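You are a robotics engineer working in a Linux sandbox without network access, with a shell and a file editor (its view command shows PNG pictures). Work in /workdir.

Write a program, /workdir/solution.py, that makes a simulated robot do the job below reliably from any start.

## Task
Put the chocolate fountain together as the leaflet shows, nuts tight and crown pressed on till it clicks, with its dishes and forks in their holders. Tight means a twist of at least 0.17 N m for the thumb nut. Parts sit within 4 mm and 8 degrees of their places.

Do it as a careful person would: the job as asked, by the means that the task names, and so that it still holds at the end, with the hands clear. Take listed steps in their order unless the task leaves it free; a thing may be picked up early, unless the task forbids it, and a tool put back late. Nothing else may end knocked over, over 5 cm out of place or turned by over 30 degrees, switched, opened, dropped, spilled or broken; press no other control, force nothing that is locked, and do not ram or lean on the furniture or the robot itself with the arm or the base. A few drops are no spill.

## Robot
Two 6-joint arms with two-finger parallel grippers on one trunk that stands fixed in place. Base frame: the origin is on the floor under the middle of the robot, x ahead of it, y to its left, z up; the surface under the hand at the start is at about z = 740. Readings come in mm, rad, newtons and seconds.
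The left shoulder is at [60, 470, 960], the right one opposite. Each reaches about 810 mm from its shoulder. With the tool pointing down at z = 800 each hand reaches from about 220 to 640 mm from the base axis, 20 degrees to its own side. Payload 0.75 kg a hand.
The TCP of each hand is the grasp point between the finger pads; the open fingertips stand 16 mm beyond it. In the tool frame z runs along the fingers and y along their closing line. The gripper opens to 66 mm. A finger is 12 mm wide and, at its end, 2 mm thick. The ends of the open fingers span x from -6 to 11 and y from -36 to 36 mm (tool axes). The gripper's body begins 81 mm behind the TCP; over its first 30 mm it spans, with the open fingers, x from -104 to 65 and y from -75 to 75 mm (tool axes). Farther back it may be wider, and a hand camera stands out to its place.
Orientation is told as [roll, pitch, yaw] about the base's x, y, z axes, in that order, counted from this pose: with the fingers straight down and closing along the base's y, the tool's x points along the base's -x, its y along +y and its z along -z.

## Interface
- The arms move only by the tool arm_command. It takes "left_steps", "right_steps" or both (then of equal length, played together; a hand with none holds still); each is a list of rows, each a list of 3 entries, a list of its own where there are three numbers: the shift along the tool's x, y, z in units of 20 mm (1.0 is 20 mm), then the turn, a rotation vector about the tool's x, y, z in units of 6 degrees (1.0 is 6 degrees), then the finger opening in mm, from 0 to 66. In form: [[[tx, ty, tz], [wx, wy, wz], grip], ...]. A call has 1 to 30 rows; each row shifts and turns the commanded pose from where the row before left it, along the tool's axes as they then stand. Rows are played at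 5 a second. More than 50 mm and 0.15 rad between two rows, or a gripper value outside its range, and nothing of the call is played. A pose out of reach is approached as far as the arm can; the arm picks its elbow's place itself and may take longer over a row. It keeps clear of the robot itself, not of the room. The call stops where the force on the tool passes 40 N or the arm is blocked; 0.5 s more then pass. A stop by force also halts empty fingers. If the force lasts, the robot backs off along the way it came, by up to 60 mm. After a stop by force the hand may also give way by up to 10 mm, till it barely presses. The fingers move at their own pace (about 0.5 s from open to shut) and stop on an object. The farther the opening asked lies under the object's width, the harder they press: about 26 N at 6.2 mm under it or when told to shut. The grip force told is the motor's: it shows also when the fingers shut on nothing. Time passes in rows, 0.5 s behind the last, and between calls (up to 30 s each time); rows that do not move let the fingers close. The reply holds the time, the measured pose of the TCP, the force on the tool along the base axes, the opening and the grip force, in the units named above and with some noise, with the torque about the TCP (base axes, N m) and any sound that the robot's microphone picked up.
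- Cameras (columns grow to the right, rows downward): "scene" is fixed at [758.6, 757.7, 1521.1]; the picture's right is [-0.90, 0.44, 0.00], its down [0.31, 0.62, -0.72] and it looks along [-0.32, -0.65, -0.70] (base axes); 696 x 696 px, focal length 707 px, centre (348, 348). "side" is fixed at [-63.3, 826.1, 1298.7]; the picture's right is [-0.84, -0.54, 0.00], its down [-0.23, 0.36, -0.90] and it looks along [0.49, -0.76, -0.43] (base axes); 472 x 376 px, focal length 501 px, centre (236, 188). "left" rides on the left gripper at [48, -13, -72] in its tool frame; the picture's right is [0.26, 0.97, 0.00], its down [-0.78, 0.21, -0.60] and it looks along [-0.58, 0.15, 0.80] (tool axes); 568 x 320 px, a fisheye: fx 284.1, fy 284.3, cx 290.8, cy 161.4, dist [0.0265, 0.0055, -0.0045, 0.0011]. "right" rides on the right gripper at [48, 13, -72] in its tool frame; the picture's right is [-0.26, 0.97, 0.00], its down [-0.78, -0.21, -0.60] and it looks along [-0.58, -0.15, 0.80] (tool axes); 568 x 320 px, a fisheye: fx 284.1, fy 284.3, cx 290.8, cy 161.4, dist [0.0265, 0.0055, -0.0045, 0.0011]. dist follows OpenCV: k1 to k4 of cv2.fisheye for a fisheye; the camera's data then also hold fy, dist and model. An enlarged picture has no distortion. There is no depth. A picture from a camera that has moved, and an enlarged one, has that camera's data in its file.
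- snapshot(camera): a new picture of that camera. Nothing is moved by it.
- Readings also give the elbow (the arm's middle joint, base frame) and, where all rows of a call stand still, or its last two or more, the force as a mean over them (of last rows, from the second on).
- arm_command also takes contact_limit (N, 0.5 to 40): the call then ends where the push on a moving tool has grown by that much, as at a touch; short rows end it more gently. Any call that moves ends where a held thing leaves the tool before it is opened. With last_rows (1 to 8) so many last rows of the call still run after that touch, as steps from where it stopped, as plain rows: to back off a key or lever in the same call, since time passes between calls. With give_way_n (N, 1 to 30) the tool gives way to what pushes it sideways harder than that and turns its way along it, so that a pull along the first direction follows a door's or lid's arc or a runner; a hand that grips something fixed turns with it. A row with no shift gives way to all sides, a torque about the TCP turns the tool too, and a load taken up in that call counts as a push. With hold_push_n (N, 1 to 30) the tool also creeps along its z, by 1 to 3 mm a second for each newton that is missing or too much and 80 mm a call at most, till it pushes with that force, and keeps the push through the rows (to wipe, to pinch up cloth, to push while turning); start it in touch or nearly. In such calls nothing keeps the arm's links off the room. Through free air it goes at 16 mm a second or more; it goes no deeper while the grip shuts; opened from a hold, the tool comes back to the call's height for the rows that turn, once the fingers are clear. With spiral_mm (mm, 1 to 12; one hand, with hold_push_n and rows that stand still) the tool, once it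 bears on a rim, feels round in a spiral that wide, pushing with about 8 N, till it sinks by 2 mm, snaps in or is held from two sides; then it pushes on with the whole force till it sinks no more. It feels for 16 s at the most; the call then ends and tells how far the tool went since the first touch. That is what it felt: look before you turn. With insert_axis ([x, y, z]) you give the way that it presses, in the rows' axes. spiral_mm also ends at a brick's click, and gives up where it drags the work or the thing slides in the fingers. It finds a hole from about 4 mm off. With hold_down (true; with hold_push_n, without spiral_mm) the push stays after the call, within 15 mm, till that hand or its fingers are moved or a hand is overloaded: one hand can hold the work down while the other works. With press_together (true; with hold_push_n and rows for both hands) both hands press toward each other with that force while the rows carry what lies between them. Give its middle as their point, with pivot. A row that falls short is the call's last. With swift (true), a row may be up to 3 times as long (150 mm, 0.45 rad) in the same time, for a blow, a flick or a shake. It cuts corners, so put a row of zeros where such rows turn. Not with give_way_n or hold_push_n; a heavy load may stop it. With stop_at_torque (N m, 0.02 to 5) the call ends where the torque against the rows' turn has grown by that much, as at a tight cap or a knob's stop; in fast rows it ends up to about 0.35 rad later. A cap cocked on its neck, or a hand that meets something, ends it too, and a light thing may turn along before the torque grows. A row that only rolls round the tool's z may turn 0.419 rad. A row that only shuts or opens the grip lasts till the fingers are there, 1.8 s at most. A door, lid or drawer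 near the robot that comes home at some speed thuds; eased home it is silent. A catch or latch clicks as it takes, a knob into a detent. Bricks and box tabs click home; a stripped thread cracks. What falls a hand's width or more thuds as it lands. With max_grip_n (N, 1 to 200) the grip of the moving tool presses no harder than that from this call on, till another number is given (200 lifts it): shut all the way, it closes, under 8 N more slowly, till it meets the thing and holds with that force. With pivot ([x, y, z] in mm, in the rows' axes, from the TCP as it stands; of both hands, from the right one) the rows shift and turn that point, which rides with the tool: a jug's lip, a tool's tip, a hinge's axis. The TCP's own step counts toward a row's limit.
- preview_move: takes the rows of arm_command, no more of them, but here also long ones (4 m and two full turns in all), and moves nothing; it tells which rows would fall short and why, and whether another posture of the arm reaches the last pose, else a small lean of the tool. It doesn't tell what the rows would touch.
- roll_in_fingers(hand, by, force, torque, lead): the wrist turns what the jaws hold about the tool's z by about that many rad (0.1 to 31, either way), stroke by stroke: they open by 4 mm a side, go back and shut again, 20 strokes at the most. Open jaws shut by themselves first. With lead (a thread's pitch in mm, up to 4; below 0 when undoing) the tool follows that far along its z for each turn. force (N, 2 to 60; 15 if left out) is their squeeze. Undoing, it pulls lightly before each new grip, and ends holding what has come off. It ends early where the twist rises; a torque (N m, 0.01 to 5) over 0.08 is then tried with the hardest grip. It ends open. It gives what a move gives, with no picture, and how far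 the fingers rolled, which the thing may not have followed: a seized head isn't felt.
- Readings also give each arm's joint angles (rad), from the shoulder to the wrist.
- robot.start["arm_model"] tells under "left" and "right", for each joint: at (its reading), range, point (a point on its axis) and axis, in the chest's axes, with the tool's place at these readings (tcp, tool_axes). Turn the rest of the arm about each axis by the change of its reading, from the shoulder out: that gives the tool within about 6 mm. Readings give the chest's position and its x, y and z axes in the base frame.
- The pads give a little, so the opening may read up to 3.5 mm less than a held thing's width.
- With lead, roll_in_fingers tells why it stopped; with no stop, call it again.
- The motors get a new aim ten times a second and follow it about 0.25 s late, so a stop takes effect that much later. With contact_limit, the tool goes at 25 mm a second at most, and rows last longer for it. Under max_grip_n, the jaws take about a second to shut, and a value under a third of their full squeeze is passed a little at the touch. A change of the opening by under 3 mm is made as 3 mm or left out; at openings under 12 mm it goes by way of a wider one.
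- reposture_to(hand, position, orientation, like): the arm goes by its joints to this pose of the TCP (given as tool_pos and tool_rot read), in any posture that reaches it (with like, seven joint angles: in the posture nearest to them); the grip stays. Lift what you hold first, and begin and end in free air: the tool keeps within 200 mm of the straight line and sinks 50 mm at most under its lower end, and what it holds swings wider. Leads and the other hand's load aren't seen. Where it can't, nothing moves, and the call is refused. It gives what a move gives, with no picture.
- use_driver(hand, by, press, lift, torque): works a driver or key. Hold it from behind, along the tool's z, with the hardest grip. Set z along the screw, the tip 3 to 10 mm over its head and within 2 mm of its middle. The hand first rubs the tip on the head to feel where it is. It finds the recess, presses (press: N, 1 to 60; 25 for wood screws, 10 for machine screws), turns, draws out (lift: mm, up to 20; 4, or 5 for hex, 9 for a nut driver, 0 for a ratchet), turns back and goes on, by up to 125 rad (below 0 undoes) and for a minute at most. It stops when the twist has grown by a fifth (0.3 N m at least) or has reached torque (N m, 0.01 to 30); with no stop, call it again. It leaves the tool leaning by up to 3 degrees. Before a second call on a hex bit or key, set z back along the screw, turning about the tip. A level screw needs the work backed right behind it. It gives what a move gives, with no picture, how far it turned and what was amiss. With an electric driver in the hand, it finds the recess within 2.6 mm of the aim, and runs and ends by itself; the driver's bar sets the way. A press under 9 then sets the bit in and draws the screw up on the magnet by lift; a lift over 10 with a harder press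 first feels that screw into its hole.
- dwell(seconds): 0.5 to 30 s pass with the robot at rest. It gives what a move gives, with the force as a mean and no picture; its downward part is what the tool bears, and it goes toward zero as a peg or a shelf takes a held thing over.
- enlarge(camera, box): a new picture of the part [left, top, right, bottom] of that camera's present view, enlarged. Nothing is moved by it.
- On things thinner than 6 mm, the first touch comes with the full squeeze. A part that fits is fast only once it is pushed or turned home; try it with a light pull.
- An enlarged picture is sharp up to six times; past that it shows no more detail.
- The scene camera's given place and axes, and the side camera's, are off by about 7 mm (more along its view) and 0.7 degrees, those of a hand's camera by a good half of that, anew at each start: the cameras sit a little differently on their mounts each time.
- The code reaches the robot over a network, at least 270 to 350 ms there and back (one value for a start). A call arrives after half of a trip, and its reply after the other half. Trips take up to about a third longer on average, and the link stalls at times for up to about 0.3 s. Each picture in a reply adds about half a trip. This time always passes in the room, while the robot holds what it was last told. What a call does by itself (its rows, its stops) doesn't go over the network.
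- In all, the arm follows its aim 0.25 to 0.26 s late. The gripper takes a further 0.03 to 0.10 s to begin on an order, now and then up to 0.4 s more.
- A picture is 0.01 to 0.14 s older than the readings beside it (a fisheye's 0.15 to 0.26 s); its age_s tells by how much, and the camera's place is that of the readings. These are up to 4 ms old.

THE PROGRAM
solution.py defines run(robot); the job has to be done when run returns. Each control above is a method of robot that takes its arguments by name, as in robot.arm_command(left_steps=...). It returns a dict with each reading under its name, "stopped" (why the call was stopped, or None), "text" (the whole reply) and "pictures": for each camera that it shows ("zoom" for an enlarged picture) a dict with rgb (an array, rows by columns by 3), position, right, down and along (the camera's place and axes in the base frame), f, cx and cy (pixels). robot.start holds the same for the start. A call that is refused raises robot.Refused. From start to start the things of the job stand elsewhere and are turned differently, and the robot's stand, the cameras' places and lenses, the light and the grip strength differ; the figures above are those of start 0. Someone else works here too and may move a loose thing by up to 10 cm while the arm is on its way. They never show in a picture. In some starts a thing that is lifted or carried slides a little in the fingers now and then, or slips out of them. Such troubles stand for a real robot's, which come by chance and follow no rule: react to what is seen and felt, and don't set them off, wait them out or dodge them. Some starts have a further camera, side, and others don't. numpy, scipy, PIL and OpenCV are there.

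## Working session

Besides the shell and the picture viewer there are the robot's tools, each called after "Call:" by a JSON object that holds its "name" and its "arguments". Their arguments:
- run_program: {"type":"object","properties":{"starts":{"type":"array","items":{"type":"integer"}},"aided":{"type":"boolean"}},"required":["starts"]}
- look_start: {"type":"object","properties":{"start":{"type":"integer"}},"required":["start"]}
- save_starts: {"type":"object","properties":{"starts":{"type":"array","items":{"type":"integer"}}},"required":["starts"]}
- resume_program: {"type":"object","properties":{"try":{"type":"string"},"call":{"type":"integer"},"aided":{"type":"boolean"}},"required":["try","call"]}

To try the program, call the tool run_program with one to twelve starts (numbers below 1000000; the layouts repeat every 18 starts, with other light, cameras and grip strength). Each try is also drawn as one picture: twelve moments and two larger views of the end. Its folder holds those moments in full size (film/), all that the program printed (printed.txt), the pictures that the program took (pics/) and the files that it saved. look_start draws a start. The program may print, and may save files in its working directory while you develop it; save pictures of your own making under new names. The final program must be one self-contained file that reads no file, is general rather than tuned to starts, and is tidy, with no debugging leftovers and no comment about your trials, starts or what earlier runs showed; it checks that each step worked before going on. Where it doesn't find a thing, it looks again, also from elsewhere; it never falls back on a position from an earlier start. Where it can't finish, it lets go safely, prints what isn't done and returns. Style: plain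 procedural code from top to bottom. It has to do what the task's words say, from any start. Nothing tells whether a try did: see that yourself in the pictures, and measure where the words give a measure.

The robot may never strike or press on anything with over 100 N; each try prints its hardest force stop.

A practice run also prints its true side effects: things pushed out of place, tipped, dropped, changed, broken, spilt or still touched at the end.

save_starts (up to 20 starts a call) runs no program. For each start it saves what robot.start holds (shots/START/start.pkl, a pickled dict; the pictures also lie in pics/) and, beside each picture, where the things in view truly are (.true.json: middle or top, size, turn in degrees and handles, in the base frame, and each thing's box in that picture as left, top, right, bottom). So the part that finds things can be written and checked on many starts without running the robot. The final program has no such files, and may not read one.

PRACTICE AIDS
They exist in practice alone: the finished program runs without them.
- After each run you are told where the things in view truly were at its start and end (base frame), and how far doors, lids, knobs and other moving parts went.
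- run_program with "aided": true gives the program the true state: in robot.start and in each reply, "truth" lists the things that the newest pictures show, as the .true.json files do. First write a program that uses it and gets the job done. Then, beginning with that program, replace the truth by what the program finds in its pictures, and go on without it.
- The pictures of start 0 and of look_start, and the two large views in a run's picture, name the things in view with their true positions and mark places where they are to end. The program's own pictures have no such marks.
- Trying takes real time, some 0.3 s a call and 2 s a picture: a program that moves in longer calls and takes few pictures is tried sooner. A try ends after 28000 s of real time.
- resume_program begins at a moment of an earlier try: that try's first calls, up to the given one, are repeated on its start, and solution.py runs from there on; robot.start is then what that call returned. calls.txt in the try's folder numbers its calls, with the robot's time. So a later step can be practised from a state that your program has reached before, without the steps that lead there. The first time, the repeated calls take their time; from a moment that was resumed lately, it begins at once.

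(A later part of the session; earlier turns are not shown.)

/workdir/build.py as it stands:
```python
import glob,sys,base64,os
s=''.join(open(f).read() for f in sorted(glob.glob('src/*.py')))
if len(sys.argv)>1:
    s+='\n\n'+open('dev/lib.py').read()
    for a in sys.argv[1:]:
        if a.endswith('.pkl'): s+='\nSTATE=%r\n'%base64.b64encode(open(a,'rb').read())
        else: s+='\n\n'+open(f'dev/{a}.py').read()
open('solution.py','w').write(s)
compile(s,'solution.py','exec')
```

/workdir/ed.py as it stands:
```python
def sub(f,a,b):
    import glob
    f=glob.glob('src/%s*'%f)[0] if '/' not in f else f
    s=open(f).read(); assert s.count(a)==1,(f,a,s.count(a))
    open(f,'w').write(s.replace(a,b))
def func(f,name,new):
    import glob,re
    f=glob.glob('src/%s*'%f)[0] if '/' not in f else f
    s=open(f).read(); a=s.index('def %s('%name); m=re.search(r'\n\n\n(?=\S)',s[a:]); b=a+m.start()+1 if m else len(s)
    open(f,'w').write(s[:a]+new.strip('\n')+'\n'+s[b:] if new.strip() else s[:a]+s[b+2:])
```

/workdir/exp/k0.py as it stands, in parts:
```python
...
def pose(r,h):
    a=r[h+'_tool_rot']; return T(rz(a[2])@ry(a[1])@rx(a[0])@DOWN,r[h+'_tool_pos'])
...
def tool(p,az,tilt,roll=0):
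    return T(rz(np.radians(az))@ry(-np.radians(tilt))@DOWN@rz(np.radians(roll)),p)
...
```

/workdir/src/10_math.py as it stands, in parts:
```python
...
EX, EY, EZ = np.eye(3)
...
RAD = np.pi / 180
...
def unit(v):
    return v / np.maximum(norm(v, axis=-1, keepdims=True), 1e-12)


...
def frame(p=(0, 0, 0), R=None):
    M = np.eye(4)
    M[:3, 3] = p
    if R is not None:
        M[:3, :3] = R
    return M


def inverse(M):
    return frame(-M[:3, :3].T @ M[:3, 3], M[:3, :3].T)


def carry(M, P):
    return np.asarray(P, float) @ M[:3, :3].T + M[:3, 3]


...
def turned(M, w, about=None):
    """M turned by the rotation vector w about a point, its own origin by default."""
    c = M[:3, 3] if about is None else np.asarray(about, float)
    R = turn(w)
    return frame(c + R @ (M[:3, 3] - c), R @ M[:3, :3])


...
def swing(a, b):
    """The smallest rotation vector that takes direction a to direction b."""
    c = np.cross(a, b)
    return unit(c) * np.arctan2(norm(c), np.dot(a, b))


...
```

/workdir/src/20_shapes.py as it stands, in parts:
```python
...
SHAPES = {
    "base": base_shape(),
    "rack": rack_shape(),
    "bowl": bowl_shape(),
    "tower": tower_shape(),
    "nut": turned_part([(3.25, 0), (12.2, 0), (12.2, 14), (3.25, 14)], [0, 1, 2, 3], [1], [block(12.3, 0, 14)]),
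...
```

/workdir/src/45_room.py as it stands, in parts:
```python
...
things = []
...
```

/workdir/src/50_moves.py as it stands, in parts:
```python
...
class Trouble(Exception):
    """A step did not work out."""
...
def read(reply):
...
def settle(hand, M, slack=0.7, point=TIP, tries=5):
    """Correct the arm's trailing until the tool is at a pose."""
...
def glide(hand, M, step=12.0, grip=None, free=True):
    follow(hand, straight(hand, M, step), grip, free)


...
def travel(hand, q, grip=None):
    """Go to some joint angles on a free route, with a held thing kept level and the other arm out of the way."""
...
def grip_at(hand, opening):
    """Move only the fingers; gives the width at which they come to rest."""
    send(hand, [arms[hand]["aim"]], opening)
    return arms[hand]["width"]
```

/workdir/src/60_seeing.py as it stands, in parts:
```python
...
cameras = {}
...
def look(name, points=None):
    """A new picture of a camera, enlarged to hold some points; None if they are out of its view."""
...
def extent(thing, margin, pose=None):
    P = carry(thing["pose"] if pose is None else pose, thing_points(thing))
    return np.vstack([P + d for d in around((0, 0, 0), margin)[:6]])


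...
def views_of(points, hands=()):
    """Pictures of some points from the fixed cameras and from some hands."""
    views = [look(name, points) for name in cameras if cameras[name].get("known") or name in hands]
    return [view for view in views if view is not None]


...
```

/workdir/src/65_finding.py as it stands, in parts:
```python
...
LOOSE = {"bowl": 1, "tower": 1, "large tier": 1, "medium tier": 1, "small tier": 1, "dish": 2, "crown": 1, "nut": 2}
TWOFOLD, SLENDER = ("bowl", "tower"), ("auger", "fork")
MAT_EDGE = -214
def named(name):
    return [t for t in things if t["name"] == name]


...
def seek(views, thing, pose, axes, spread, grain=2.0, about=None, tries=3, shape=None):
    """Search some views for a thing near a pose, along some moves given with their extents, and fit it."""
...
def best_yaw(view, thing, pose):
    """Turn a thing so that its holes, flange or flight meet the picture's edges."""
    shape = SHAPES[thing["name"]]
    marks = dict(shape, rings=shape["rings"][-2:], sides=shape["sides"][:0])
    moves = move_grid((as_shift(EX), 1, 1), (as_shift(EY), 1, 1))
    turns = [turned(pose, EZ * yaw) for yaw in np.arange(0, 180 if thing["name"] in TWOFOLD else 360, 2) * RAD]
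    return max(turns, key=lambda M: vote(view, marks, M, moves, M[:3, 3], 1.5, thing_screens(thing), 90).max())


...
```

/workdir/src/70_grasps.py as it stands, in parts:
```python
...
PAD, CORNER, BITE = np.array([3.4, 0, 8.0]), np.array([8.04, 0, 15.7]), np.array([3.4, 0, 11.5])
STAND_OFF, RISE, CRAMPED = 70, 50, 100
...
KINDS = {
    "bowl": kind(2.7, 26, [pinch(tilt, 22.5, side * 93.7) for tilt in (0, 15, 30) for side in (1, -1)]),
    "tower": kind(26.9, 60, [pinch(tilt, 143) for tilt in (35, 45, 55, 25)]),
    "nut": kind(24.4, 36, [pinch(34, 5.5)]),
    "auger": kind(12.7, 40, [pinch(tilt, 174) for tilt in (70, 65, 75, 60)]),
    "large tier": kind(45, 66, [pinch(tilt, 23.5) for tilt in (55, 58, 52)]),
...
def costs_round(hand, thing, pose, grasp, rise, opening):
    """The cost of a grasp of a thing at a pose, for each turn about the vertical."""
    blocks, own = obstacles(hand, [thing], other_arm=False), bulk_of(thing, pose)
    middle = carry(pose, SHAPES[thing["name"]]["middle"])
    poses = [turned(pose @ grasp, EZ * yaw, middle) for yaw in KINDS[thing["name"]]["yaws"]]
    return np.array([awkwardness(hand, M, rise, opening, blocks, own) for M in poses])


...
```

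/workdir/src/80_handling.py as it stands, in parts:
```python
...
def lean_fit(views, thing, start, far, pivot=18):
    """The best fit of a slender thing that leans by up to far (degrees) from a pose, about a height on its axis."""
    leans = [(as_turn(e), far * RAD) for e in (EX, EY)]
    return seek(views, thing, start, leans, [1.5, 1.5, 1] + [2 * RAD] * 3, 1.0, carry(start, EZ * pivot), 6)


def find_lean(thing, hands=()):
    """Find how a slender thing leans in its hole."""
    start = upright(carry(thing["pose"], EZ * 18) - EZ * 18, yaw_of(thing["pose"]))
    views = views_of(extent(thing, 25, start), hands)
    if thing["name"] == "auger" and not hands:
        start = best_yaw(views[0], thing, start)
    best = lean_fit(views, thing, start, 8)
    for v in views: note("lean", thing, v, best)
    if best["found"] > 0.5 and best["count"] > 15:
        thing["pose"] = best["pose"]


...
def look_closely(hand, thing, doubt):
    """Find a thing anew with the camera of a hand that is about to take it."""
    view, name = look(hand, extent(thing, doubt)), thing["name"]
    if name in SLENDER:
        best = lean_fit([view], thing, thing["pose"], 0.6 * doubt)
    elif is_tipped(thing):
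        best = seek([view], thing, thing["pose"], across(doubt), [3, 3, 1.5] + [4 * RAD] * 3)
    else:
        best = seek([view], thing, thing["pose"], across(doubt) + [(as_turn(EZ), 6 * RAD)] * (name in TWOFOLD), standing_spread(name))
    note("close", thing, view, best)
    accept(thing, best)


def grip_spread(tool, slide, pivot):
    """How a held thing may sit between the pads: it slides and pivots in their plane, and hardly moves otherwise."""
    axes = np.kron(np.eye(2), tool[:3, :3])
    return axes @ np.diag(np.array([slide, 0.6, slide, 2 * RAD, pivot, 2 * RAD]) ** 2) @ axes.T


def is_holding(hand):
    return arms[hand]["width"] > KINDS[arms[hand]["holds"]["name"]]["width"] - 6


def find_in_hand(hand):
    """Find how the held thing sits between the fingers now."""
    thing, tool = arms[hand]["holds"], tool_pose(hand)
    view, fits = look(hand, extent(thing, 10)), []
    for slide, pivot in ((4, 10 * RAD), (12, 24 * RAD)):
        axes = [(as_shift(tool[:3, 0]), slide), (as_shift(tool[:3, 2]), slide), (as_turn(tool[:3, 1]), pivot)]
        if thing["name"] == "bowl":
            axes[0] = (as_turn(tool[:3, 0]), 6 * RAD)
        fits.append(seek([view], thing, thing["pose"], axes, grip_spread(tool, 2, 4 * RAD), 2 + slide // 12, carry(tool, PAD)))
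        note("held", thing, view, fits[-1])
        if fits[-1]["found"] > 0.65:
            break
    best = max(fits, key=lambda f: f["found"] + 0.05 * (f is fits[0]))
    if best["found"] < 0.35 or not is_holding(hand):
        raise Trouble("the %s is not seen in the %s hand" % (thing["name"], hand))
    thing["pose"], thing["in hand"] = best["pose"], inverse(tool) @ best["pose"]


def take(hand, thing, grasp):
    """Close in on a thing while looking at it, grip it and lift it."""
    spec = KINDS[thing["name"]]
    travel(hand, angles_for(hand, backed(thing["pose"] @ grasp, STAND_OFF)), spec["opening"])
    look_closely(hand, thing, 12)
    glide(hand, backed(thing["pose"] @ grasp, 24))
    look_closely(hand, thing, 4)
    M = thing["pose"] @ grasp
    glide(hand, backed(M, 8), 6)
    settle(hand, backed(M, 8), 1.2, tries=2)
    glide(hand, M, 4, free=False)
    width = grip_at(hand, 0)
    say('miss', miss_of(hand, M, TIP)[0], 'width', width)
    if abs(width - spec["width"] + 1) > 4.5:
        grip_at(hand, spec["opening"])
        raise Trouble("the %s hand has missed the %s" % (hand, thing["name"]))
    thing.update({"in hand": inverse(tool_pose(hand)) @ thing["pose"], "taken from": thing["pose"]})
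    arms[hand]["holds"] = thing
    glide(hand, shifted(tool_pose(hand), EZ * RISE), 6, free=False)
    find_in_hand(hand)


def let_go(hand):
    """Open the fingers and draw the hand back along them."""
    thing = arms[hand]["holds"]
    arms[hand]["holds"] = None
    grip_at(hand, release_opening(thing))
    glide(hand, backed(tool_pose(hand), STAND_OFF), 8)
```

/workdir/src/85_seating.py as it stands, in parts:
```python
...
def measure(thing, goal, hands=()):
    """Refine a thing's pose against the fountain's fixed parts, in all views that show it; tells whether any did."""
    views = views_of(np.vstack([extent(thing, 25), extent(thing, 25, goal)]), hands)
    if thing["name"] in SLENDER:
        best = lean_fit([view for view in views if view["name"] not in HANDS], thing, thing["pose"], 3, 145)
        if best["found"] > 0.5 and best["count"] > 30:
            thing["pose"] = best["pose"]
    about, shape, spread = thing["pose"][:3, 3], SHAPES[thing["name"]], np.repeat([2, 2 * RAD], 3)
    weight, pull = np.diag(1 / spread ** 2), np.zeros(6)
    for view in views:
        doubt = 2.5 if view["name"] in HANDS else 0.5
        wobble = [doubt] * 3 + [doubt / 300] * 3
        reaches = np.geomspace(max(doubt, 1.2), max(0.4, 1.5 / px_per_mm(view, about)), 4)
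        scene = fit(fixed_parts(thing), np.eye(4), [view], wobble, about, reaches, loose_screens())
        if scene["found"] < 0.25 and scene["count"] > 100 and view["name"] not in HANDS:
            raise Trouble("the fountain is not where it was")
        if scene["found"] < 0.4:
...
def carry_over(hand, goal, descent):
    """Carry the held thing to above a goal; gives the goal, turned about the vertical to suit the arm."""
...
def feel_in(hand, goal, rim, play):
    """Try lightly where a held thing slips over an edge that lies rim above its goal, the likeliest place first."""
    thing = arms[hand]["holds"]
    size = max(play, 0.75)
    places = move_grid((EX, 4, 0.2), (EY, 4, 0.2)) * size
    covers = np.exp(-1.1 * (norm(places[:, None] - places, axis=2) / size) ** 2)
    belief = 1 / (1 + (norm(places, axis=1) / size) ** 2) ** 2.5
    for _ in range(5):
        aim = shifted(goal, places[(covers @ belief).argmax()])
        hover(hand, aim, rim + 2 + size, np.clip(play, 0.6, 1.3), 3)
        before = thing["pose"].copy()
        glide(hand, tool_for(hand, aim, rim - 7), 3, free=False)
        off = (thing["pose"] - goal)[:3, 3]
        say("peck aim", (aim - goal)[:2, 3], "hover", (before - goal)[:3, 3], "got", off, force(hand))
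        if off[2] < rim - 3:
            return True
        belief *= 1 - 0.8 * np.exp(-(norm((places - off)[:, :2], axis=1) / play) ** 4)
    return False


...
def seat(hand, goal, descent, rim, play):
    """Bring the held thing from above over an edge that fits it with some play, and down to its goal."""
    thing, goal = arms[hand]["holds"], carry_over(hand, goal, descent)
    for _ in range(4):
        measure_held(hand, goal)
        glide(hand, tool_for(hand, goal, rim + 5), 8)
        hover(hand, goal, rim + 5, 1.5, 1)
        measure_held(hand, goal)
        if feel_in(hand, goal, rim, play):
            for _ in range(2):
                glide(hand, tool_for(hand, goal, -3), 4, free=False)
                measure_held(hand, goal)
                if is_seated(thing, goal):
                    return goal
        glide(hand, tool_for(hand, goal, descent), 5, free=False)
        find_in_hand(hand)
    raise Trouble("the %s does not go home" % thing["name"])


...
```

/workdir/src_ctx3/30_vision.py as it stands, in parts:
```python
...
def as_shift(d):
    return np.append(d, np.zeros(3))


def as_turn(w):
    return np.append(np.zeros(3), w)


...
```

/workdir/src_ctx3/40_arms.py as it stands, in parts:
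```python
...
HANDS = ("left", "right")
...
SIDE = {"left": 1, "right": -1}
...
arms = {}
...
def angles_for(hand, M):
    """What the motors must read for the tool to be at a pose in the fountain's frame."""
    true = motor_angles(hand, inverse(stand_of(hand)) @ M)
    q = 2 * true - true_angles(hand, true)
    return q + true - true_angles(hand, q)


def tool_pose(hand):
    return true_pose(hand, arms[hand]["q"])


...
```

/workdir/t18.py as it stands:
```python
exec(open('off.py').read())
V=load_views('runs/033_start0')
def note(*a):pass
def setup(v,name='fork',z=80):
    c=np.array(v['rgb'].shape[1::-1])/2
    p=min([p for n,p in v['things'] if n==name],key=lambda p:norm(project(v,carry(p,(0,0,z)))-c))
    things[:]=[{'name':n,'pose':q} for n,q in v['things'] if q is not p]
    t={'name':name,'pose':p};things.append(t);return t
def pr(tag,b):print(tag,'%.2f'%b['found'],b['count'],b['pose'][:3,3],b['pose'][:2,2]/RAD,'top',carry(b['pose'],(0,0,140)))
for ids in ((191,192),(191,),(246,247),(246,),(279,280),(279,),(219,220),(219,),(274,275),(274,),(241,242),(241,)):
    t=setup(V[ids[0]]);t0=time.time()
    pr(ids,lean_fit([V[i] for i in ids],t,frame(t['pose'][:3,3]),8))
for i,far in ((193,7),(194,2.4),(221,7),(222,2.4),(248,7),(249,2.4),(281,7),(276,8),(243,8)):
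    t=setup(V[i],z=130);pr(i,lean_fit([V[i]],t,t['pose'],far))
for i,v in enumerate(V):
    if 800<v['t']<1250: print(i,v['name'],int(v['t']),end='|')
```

View /workdir/pics/m2.png

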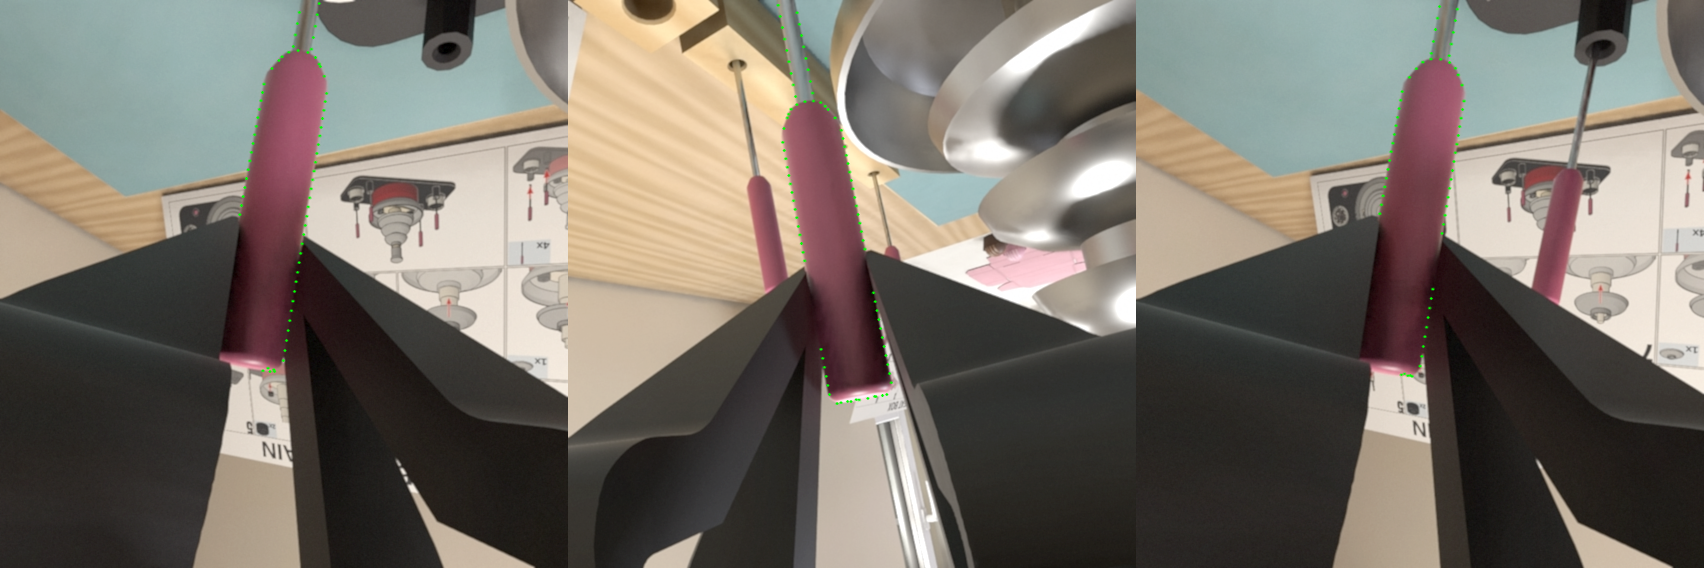

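```bash
cd /workdir && cat > t24.py <<'E'
exec(open('t18.py').read().split("for ids in")[0])
def toolof(h):return V[h]['screens'][0 if V[h]['name']=='left' else 4][1]
def piv(pose,tool):
    a=tool[:3,:3].T@pose[:3,2];return np.array([np.arctan2(a[0],-a[2]),np.arcsin(a[1])])/RAD
for ids,h in (((191,192),194),((219,220),222),((246,247),249)):
    t=setup(V[ids[0]]);ref=lean_fit([V[i] for i in ids],t,frame(t['pose'][:3,3]),8)['pose'];print('grasp',h,piv(ref,toolof(h)))
for ids,h in (((197,198),199),((200,201),202),((203,204),205),((210,211),212),((213,214),215),((225,226),227),((228,229),230),((232,233),234),((235,236),237),((238,239),240),((252,253),254),((255,256),257),((258,259),260),((265,266),267),((268,269),270)):
    v=V[ids[0]];things[:]=[{'name':n,'pose':q} for n,q in v['things']];t=min(named('fork'),key=lambda t:abs(t['pose'][1,3]+124)+abs(t['pose'][0,3]-(64 if 220<ids[0]<245 else -64)))
    b=lean_fit([V[i] for i in ids],t,t['pose'],6,145)
    print(h,piv(b['pose'],toolof(h)),'%.2f'%b['found'],b['count'],np.sqrt(np.diag(b['cov']))[3:5]/RAD,'old',piv(t['pose'],toolof(h)))
E
python3 t24.py
```

```text
grasp 194 [-44.97  -0.25]
grasp 222 [-43.6   -0.53]
grasp 249 [-44.86  -0.22]
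199 [-38.31   2.44] 0.80 62 [0.38 0.25] old [-42.26  -0.49]
202 [-46.38   0.47] 0.91 85 [0.39 0.2 ] old [-43.35   0.51]
205 [-47.34  -0.14] 0.95 55 [0.75 0.43] old [-45.73   0.62]
212 [-47.47   0.06] 0.89 80 [0.38 0.18] old [-45.32  -0.16]
215 [-47.66   0.  ] 0.91 87 [0.42 0.21] old [-47.12   0.19]
227 [-45.89   0.3 ] 0.84 119 [0.82 0.27] old [-49.89  -0.32]
230 [-45.4    0.05] 0.84 113 [0.81 0.24] old [-48.66   0.3 ]
234 [-49.97  -0.26] 0.82 119 [0.65 0.18] old [-51.25  -0.81]
237 [-49.94  -0.31] 0.82 115 [0.63 0.18] old [-49.38  -0.35]
240 [-49.75  -0.54] 0.77 107 [0.65 0.18] old [-49.38  -0.39]
254 [-45.32   0.23] 0.91 91 [0.38 0.18] old [-43.14  -0.13]
257 [-45.43  -0.06] 0.92 78 [0.38 0.19] old [-45.05   0.32]
260 [-47.43  -0.44] 0.94 54 [0.77 0.45] old [-45.15   0.12]
267 [-46.75  -0.04] 0.84 91 [0.4  0.19] old [-47.07   0.34]
270 [-46.85  -0.01] 0.93 78 [0.38 0.19] old [-46.69   0.11]
```

```bash
cd /workdir && python3 - <<'E'
from ed import *
func('80','lean_fit','''
def lean_fit(views, thing, start, share=1.0):
    """The best fit of a slender thing that leans in its hole, within a share of its play from a pose."""
    leans = [(as_turn(e), share * SLENDER[thing["name"]]) for e in (EX, EY)]
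    return seek(views, thing, start, leans, [1.5, 1.5, 0.7, 2 * RAD, 2 * RAD, 8 * RAD], 1.0, carry(start, EZ * 18), 6)
''')
sub('80','lean_fit(views, thing, start, 8)','lean_fit(views, thing, start)')
sub('80','thing["name"] == "auger" and not hands:','thing["name"] == "auger":')
sub('80','lean_fit([view], thing, thing["pose"], 0.6 * doubt)','lean_fit([view], thing, thing["pose"], doubt / 12)')
sub('65','TWOFOLD, SLENDER = ("bowl", "tower"), ("auger", "fork")','TWOFOLD = ("bowl", "tower")\nSLENDER = {"auger": 3 * RAD, "fork": 8 * RAD}')
sub('65','np.arange(0, 180 if thing["name"] in TWOFOLD else 360, 2) * RAD]','np.arange(90) * (2 if thing["name"] in TWOFOLD else 4) * RAD]')
sub('85','''    if thing["name"] in SLENDER:
        best = lean_fit([view for view in views if view["name"] not in HANDS], thing, thing["pose"], 3, 145)
        if best["found"] > 0.5 and best["count"] > 30:
            thing["pose"] = best["pose"]
    about, shape, spread = thing["pose"][:3, 3], SHAPES[thing["name"]], np.repeat([2, 2 * RAD], 3)
''','''    about, shape = thing["pose"][:3, 3], SHAPES[thing["name"]]
    spread = np.repeat([2, (0.5 if thing["name"] in SLENDER else 2) * RAD], 3)
''')
sub('90','''            if thing["name"] in SLENDER:
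                find_lean(thing, [hand])''','''            if thing["name"] == "fork":
                find_lean(thing, [hand])''')
func('80','find_in_hand','''
def find_in_hand(hand):
    """Find how the held thing sits between the fingers now; of a fork's swing its own hand sees too little."""
    thing, tool = arms[hand]["holds"], tool_pose(hand)
    view, fits, sure = look(hand, extent(thing, 10)), [], thing["name"] == "fork"
    for slide, pivot in ((4, 0 if sure else 10 * RAD), (12, 24 * RAD)):
        axes = [(as_shift(tool[:3, 0]), slide), (as_shift(tool[:3, 2]), slide), (as_turn(tool[:3, 1]), pivot)]
        if thing["name"] == "bowl":
            axes[0] = (as_turn(tool[:3, 0]), 6 * RAD)
        spread = grip_spread(tool, 2, 4 * RAD if pivot else 0.4 * RAD)
        fits.append(seek([view], thing, thing["pose"], axes, spread, 2 + slide // 12, carry(tool, PAD)))
        note("held", thing, view, fits[-1])
        if fits[-1]["found"] > 0.65:
            break
    best = max(fits, key=lambda f: f["found"] + 0.05 * (f is fits[0]))
    if best["found"] < 0.35 or not is_holding(hand):
        raise Trouble("the %s is not seen in the %s hand" % (thing["name"], hand))
    thing["pose"], thing["in hand"] = best["pose"], inverse(tool) @ best["pose"]


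def side_on(camera, tool):
    """How squarely a camera looks at the plane in which a held thing can swing, from 0 to 1."""
    return abs(unit((tool[:2, 3] - camera["pose"][:2, 3])) @ tool[:2, 1])


def find_swing(hand):
    """Find from the fixed cameras how a held fork has swung between the pads; tells whether they show it."""
    fork, tool = arms[hand]["holds"], tool_pose(hand)
    views = [view for view in views_of(extent(fork, 25)) if side_on(view, tool) > 0.45]
    axes = np.kron(np.eye(2), tool[:3, :3])
    spread = axes @ np.diag(np.array([1.2, 1.2, 1.2, 0.3 * RAD, 2 * RAD, 0.3 * RAD]) ** 2) @ axes.T
    moves = [(as_turn(tool[:3, 1]), 9 * RAD), (as_shift(tool[:3, 1]), 2)]
    best = seek(views, fork, fork["pose"], moves, spread, 1.0, carry(tool, PAD), 5) if views else None
    for v in views: note("swing", fork, v, best)
    if best is None or best["found"] < 0.6 or tool[:3, 1] @ best["cov"][3:, 3:] @ tool[:3, 1] > (0.9 * RAD) ** 2:
        return False
    fork["pose"], fork["in hand"] = best["pose"], inverse(tool) @ best["pose"]
    return True


def show_fork(hand):
    """Hold a fork where a fixed camera shows its swing."""
    fork, fixed = arms[hand]["holds"], [camera for camera in cameras.values() if camera.get("known")]
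    for x, y in ((-130, 230), (-170, 90), (-60, 330)):
        if find_swing(hand):
            return
        spot, grasp = frame((x, y * SIDE[hand], 110)), inverse(fork["in hand"])
        tools = [turned(spot, EZ * yaw) @ grasp for yaw in KINDS["fork"]["yaws"]]
        costs = costs_round(hand, fork, spot, grasp, 0, arms[hand]["width"]) - [8 * max(side_on(c, M) for c in fixed) for M in tools]
        if costs.min() < CRAMPED / 2:
            travel(hand, angles_for(hand, tools[costs.argmin()]))
''')
sub('85','''    thing = arms[hand]["holds"]
    if measure(thing, goal, [hand]):''','''    thing = arms[hand]["holds"]
    if thing["name"] == "fork":
        find_swing(hand)
    if measure(thing, goal, [hand]):''')
sub('85','''    thing, goal = arms[hand]["holds"], carry_over(hand, goal, descent)
    for _ in range(4):
        measure_held''','''    thing = arms[hand]["holds"]
    for _ in range(4):
        if thing["name"] == "fork":
            show_fork(hand)
        goal = carry_over(hand, goal, descent)
        measure_held''')
sub('85','''    for _ in range(5):
        aim = shifted''','''    for _ in range(3 if thing["name"] in SLENDER else 5):
        aim = shifted''')
E
cat > dev/noside.py <<'E'
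cameras['side']['known']=False
E
cat > resume.json <<'E'
{"cp":"/workdir/runs/033_start0/cp_10.pkl","last":14,"troubles":1,"exec":"/workdir/dev/noside.py"}
E
python3 build.py res
```

```text
(no output)
```

Call:
{"name": "resume_program", "arguments": {"try": "033_start0", "call": 854}}

```text
start 0: the program ran to its end; ended at 2013 s after 180 calls; force stops 0; side effects: none; picture: runs/034_start0/film.png
truly, at the start (base frame, mm): fountain bowl middle [549.0, 384.0, 770.0], turned 89.0 degrees; fountain tower middle [319.0, 385.0, 837.0], turned -104.0 degrees; fountain auger middle [660.0, -30.0, 845.0], turned -90.0 degrees; large fountain tier middle [581.0, -239.0, 769.0], turned -93.0 degrees; medium fountain tier middle [602.0, -394.0, 769.0], turned -155.0 degrees; small fountain tier middle [425.0, -227.0, 769.0], turned 113.0 degrees; sprinkle dish middle [350.0, -40.0, 770.0], turned -90.0 degrees; sprinkle dish middle [306.0, -235.0, 770.0], turned 94.0 degrees; dipping fork middle [658.0, 208.0, 831.0], turned -90.0 degrees; dipping fork middle [660.0, 150.0, 831.0], turned -90.0 degrees; dipping fork middle [658.0, 88.0, 831.0], turned -90.0 degrees; dipping fork middle [659.0, 28.0, 831.0], turned -90.0 degrees; thumb nut middle [292.0, 195.0, 753.0], turned 79.0 degrees; thumb nut middle [308.0, 245.0, 759.0], turned -57.0 degrees; fountain crown middle [369.0, 241.0, 775.0], turned -37.0 degrees; fountain base middle [515.0, 30.0, 798.0], turned -90.0 degrees
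truly, at the end (base frame, mm): fountain bowl middle [508.0, 24.0, 840.0], turned 90.0 degrees; fountain tower middle [507.0, 24.0, 910.0], turned -91.0 degrees; fountain auger middle [507.0, 25.0, 921.0], turned -121.0 degrees; large fountain tier middle [507.0, 24.0, 886.0], turned -4.0 degrees; medium fountain tier middle [508.0, 24.0, 922.0], turned -80.0 degrees; small fountain tier middle [508.0, 25.0, 958.0], turned 171.0 degrees; sprinkle dish middle [513.0, 175.0, 782.0], turned -122.0 degrees; sprinkle dish middle [504.0, -128.0, 782.0], turned -148.0 degrees; dipping fork middle [442.0, -96.0, 843.0], turned -90.0 degrees; dipping fork middle [573.0, -100.0, 843.0], turned -152.0 degrees; dipping fork middle [450.0, 151.0, 843.0], turned -154.0 degrees; dipping fork middle [570.0, 146.0, 843.0], turned -107.0 degrees; thumb nut middle [506.0, -33.0, 837.0], turned -29.0 degrees; thumb nut middle [509.0, 79.0, 837.0], turned 164.0 degrees; fountain crown middle [507.0, 24.0, 1008.0], turned 35.0 degrees
 yaw -2.83
[1899] miss [-0.05  0.28 -2.92] width 10.8
[1902] held fork left o54 0.88 n63 [147.61  71.54  44.97] lean [ 0.34 -5.05] yaw -2.66
[1902] swing fork scene o55 0.93 n87 [148.32  70.86  43.99] lean [-0.72 -4.3 ] yaw -2.75
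[1911] held fork left o56 0.81 n71 [-60.27 124.28  68.61] lean [-0.72 -0.02] yaw -60.05
[1911] MEASURED fork [ 3.35  0.76 56.57] [-0.59 -0.05] True
[1916] MEASURED fork [ 0.5   1.17 44.36] [ 0.03 -0.25] True
[1921] peck aim [0. 0.] hover [ 0.5   1.17 44.36] got [-0.39  0.5  33.65] [-0.3 -0.2  0.1]
[1924] MEASURED fork [-1.16 -1.17 -0.11] [0.33 0.33] True
[1931] lean fork scene o63 0.71 n156 [-65.34 123.09  12.  ] lean [2.55 2.11] yaw -59.42
[1931] lean fork left o64 0.71 n156 [-65.34 123.09  12.  ] lean [2.55 2.11] yaw -59.42
[1931] MEASURED fork [-1.29 -0.67 -0.01] [2.69 2.12] True
[1931] CHECKPOINT 13p call 993
[1940] CHECKPOINT 13 call 995
[1940] BASE 0.79 399 [-0.01  0.   -0.  ] lean [-0. -0.] yaw -0.00
[1940] PLAN fork left direct 3.6 [152.05  10.77   0.  ] [ 64. 124.  12.]
[1940] lean fork scene o67 0.78 n133 [152.69  12.07   0.13] lean [-2.19 -5.24] yaw 1.40
[1954] close fork left o68 0.86 n74 [151.18  11.49   0.33] lean [-1.4  -5.77] yaw 1.16
[1958] close fork left o69 0.96 n67 [150.44  11.47   0.87] lean [-1.27 -5.38] yaw -1.08
[1967] miss [ 0.04 -0.54  5.43] width 10.6
[1970] held fork left o70 0.97 n57 [149.41  11.06  52.97] lean [-0.92 -5.26] yaw -1.18
[1970] swing fork scene o71 0.93 n55 [150.87   7.12  52.68] lean [-1.6  -3.99] yaw -1.24
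[1978] held fork left o72 0.91 n58 [ 66.39 125.65  71.92] lean [-0.76 -0.07] yaw -9.62
[1978] swing fork scene o73 0.90 n29 [ 66.09 127.21  71.94] lean [-0.56 -0.65] yaw -9.62
[1978]   scene fails left 0.0 0
[1978] MEASURED fork [ 1.9   3.09 59.93] [-0.44 -0.67] True
[1984] swing fork scene o76 0.92 n21 [ 64.84 121.37  59.02] lean [-0.51  0.74] yaw -10.15
[1984] MEASURED fork [ 0.41 -3.01 47.04] [-0.41  0.75] True
[1992] peck aim [0. 0.] hover [-0.53 -0.11 43.89] got [-1.06  0.19 32.32] [-1.   0.6 -0.8]
[1996] swing fork scene o79 0.95 n1 [ 64.44 122.53  12.19] lean [-0.14  0.46] yaw -10.06
[1996] MEASURED fork [ 1.07 -0.43 -0.24] [0.04 0.15] True
[2002] lean fork scene o82 0.66 n199 [ 65.15 124.2   11.76] lean [-4.08 -0.24] yaw -9.76
[2002] lean fork left o83 0.66 n199 [ 65.15 124.2   11.76] lean [-4.08 -0.24] yaw -9.76
[2002] MEASURED fork [ 1.34  0.99 -0.27] [-4.04 -0.31] True
[2002] CHECKPOINT 14p call 1032
[2013] CHECKPOINT 14 call 1034
[2013] CHECKPOINT end call 1034
undone []
```

View /workdir/runs/034_start0/film.png

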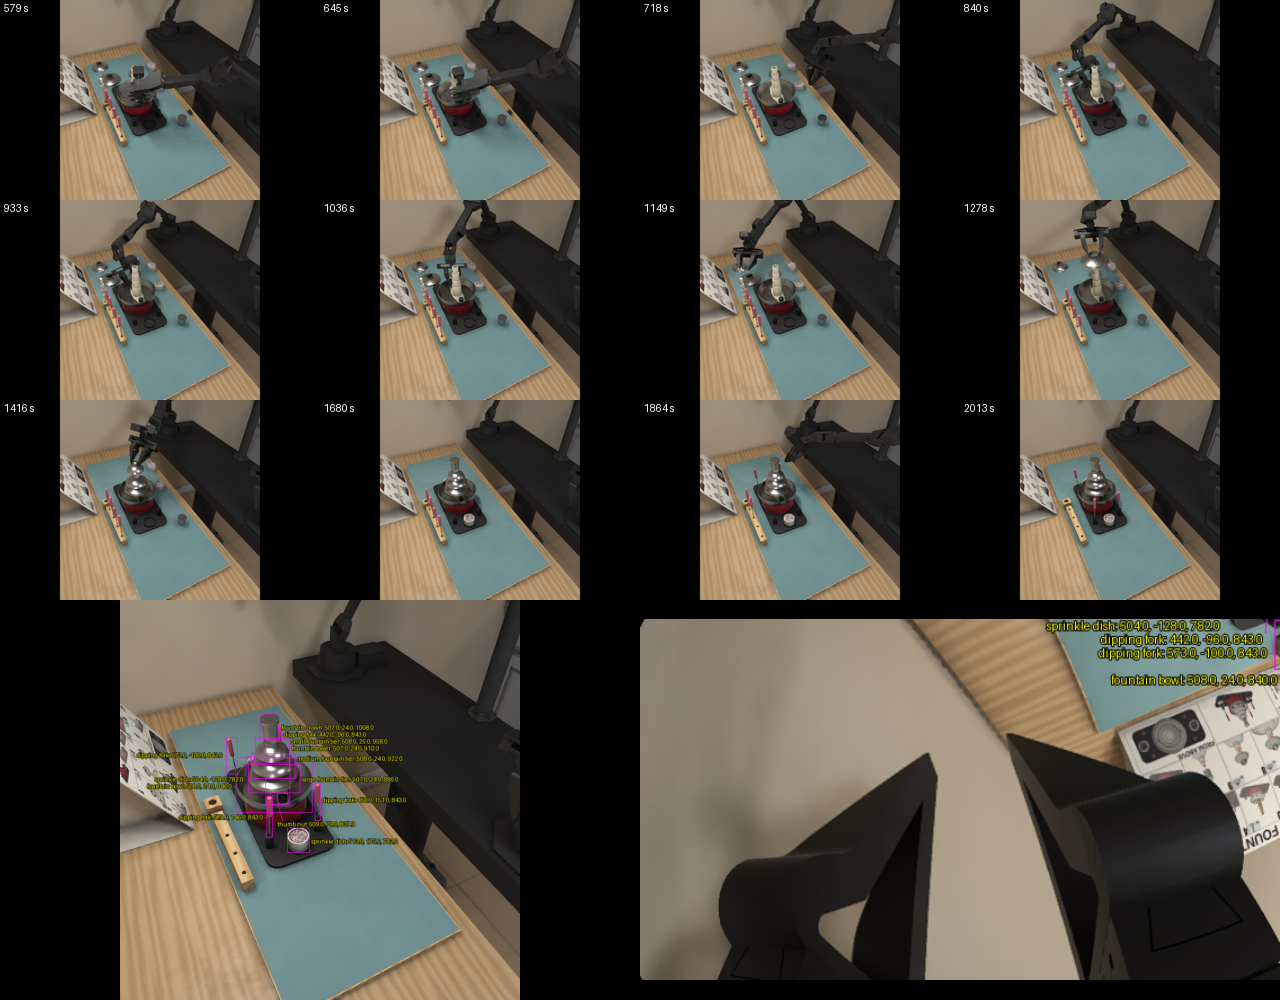

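```bash
cd /workdir; cut -c1-140 runs/034_start0/printed.txt | head -75
```

```text
[1649] BASE 0.80 403 [ 0. -0. -0.] lean [-0. -0.] yaw -0.00
[1649] PLAN fork left relay 2.6 [149.04 130.73  -0.  ] [ -64. -124.   12.]
[1649] lean fork scene o1 0.80 n137 [148.86 131.16  -0.04] lean [-0.03 -0.94] yaw 1.43
[1687] close fork left o2 0.86 n102 [148.02 128.75  -0.36] lean [1.15 0.06] yaw 1.74
[1690] close fork left o3 0.91 n107 [147.03 127.69  -0.21] lean [0.82 0.25] yaw 1.86
[1696] miss [1.88 1.02 1.28] width 10.8
[1700] held fork left o4 0.80 n70 [149.26 128.63  53.76] lean [0.4  0.44] yaw 1.44
[1700] swing fork scene o5 0.93 n103 [149.73 129.5   53.71] lean [0.17 0.5 ] yaw 1.44
[1710] held fork left o6 0.79 n67 [ -62.07 -121.24   61.98] lean [ 0.16 -0.39] yaw -29.74
[1710] swing fork scene o7 0.88 n39 [ -64.15 -122.74   62.36] lean [ 0.21 -0.42] yaw -29.74
[1710] MEASURED fork [ 0.63  2.94 51.99] [ 0.15 -0.53] True
[1716] swing fork scene o10 0.89 n35 [ -63.84 -123.68   57.67] lean [-0.19  0.02] yaw -29.94
[1716] MEASURED fork [ 0.32  0.3  45.82] [-0.23 -0.04] True
[1721] peck aim [0. 0.] hover [ 0.32  0.3  45.82] got [-1.06  0.89 32.57] [ 1.3 -3.9 -1.1]
[1725] swing fork scene o13 0.99 n10 [ -63.75 -127.02   12.21] lean [-0.21  0.22] yaw -30.26
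[1725] MEASURED fork [ 0.91 -1.34 -0.09] [-0.21  0.23] True
[1732] PLAN fork right direct 1.1 [ -63.09 -125.34   11.91] [  64. -124.   12.]
[1747] lean fork scene o16 0.91 n27 [ -63.88 -125.82   11.99] lean [1.8  1.18] yaw -30.61
[1754] close fork right o17 0.77 n107 [ -64.29 -125.45   11.71] lean [1.46 0.07] yaw -31.06
[1757] close fork right o18 0.75 n113 [ -64.1  -125.73   11.49] lean [1.46 0.39] yaw -31.52
[1766] miss [0.06 0.33 0.11] width 10.3
[1770] held fork right o19 0.86 n90 [ -62.46 -123.78   61.64] lean [1.35 0.48] yaw -31.33
[1770] swing fork scene o20 0.65 n40 [ -61.99 -120.56   62.27] lean [ 1.51 -0.93] yaw -31.34
[1774] held fork right o21 0.85 n96 [  62.08 -125.16   65.69] lean [0.55 0.09] yaw -59.94
[1774] MEASURED fork [-2.6  -1.59 54.22] [0.55 0.11] True
[1780] MEASURED fork [-0.26 -0.76 43.98] [0.14 0.26] True
[1785] peck aim [0. 0.] hover [-0.26 -0.76 43.98] got [ 0.67  2.03 35.7 ] [2.9 2.3 0.3]
[1788] MEASURED fork [0.97 1.87 0.17] [-0.08 -0.52] True
[1795] lean fork scene o28 0.72 n225 [  63.71 -124.33   11.73] lean [2.79 1.74] yaw -59.74
[1795] lean fork right o29 0.72 n225 [  63.71 -124.33   11.73] lean [2.79 1.74] yaw -59.74
[1795] MEASURED fork [-0.16 -0.13  0.11] [2.81 1.86] True
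[1795] CHECKPOINT 11p call 921
[1804] CHECKPOINT 11 call 923
[1804] BASE 0.78 401 [ 0.01 -0.   -0.  ] lean [-0. -0.] yaw 0.00
[1804] PLAN fork left direct 1.1 [147.53 190.71  -0.  ] [ -64. -124.   12.]
[1804] lean fork scene o32 0.84 n140 [148.29 192.32   0.1 ] lean [-2.19 -5.52] yaw 0.81
[1818] close fork left o33 0.88 n103 [147.03 190.38  -0.33] lean [-1.1  -5.22] yaw 1.00
[1821] close fork left o34 0.92 n108 [146.01 190.85   0.06] lean [-0.76 -5.33] yaw -2.66
[1830] miss [ 0.98  1.01 -2.33] width 10.8
[1833] held fork left o35 0.78 n68 [146.83 191.14  55.78] lean [-0.95 -4.7 ] yaw -2.68
[1833] swing fork scene o36 0.83 n62 [148.47 189.09  55.62] lean [-1.63 -3.8 ] yaw -2.75
[1845] held fork left o37 0.83 n71 [ -63.86 -121.38   56.64] lean [ 0.21 -0.81] yaw 5.07
[1845] swing fork scene o38 0.86 n36 [ -64.93 -122.16   56.12] lean [ 0.48 -1.07] yaw 5.07
[1845] MEASURED fork [-0.6   2.84 44.96] [ 0.5  -1.08] True
[1849] swing fork scene o41 0.74 n41 [ -64.51 -123.02   57.34] lean [0.16 0.13] yaw 5.21
[1849] MEASURED fork [-0.59  0.39 45.16] [0.13 0.12] True
[1854] peck aim [0. 0.] hover [-0.59  0.39 45.16] got [-0.19  0.2  35.75] [ 0.7 -2.2 -0.5]
[1857] swing fork scene o44 0.98 n9 [ -63.77 -125.53   12.22] lean [0.01 0.16] yaw 5.08
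[1857] MEASURED fork [ 0.33 -1.25 -0.09] [-0.03  0.1 ] True
[1864] lean fork scene o47 0.83 n129 [ -63.41 -125.83   12.28] lean [0.66 2.85] yaw 5.09
[1864] lean fork left o48 0.83 n129 [ -63.41 -125.83   12.28] lean [0.66 2.85] yaw 5.09
[1864] MEASURED fork [ 0.6  -1.3   0.02] [0.72 2.81] True
[1864] CHECKPOINT 12p call 958
[1878] CHECKPOINT 12 call 961
[1878] BASE 0.79 401 [-0.  0. -0.] lean [-0. -0.] yaw 0.00
[1878] PLAN fork left direct 1.7 [150.54  70.74  -0.  ] [-64. 124.  12.]
[1878] lean fork scene o51 0.83 n137 [151.21  72.37   0.1 ] lean [-2.19 -5.49] yaw 0.79
[1890] close fork left o52 0.85 n93 [149.72  70.29  -0.18] lean [-0.79 -5.02] yaw 0.50
[1893] close fork left o53 0.88 n105 [148.67  70.73   0.18] lean [-0.43 -5.13] yaw -2.83
[1899] miss [-0.05  0.28 -2.92] width 10.8
[1902] held fork left o54 0.88 n63 [147.61  71.54  44.97] lean [ 0.34 -5.05] yaw -2.66
[1902] swing fork scene o55 0.93 n87 [148.32  70.86  43.99] lean [-0.72 -4.3 ] yaw -2.75
[1911] held fork left o56 0.81 n71 [-60.27 124.28  68.61] lean [-0.72 -0.02] yaw -60.05
[1911] MEASURED fork [ 3.35  0.76 56.57] [-0.59 -0.05] True
[1916] MEASURED fork [ 0.5   1.17 44.36] [ 0.03 -0.25] True
[1921] peck aim [0. 0.] hover [ 0.5   1.17 44.36] got [-0.39  0.5  33.65] [-0.3 -0.2  0.1]
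[1924] MEASURED fork [-1.16 -1.17 -0.11] [0.33 0.33] True
[1931] lean fork scene o63 0.71 n156 [-65.34 123.09  12.  ] lean [2.55 2.11] yaw -59.42
[1931] lean fork left o64 0.71 n156 [-65.34 123.09  12.  ] lean [2.55 2.11] yaw -59.42
[1931] MEASURED fork [-1.29 -0.67 -0.01] [2.69 2.12] True
[1931] CHECKPOINT 13p call 993
[1940] CHECKPOINT 13 call 995
[1940] BASE 0.79 399 [-0.01  0.   -0.  ] lean [-0. -0.] yaw -0.00
[1940] PLAN fork left direct 3.6 [152.05  10.77   0.  ] [ 64. 124.  12.]
[1940] lean fork scene o67 0.78 n133 [152.69  12.07   0.13] lean [-2.19 -5.24] yaw 1.40
```

```bash
cd /workdir && python3 - <<'E'
from ed import *
sub('80','''    glide(hand, M, 4, free=False)
    width = grip_at(hand, 0)''','''    glide(hand, M, 4, free=False)
    settle(hand, M, 2, tries=1)
    width = grip_at(hand, 0)''')
E
python3 build.py full; for s in $(seq 0 17); do echo -n "$s:"; ls shots/$s/pics | grep -c side.png; done | tr '\n' ' '
```

```text
0:1 1:1 2:1 3:1 4:1 5:1 6:1 7:1 8:1 9:1 10:1 11:1 12:1 13:1 14:1 15:1 16:1 17:1 
```

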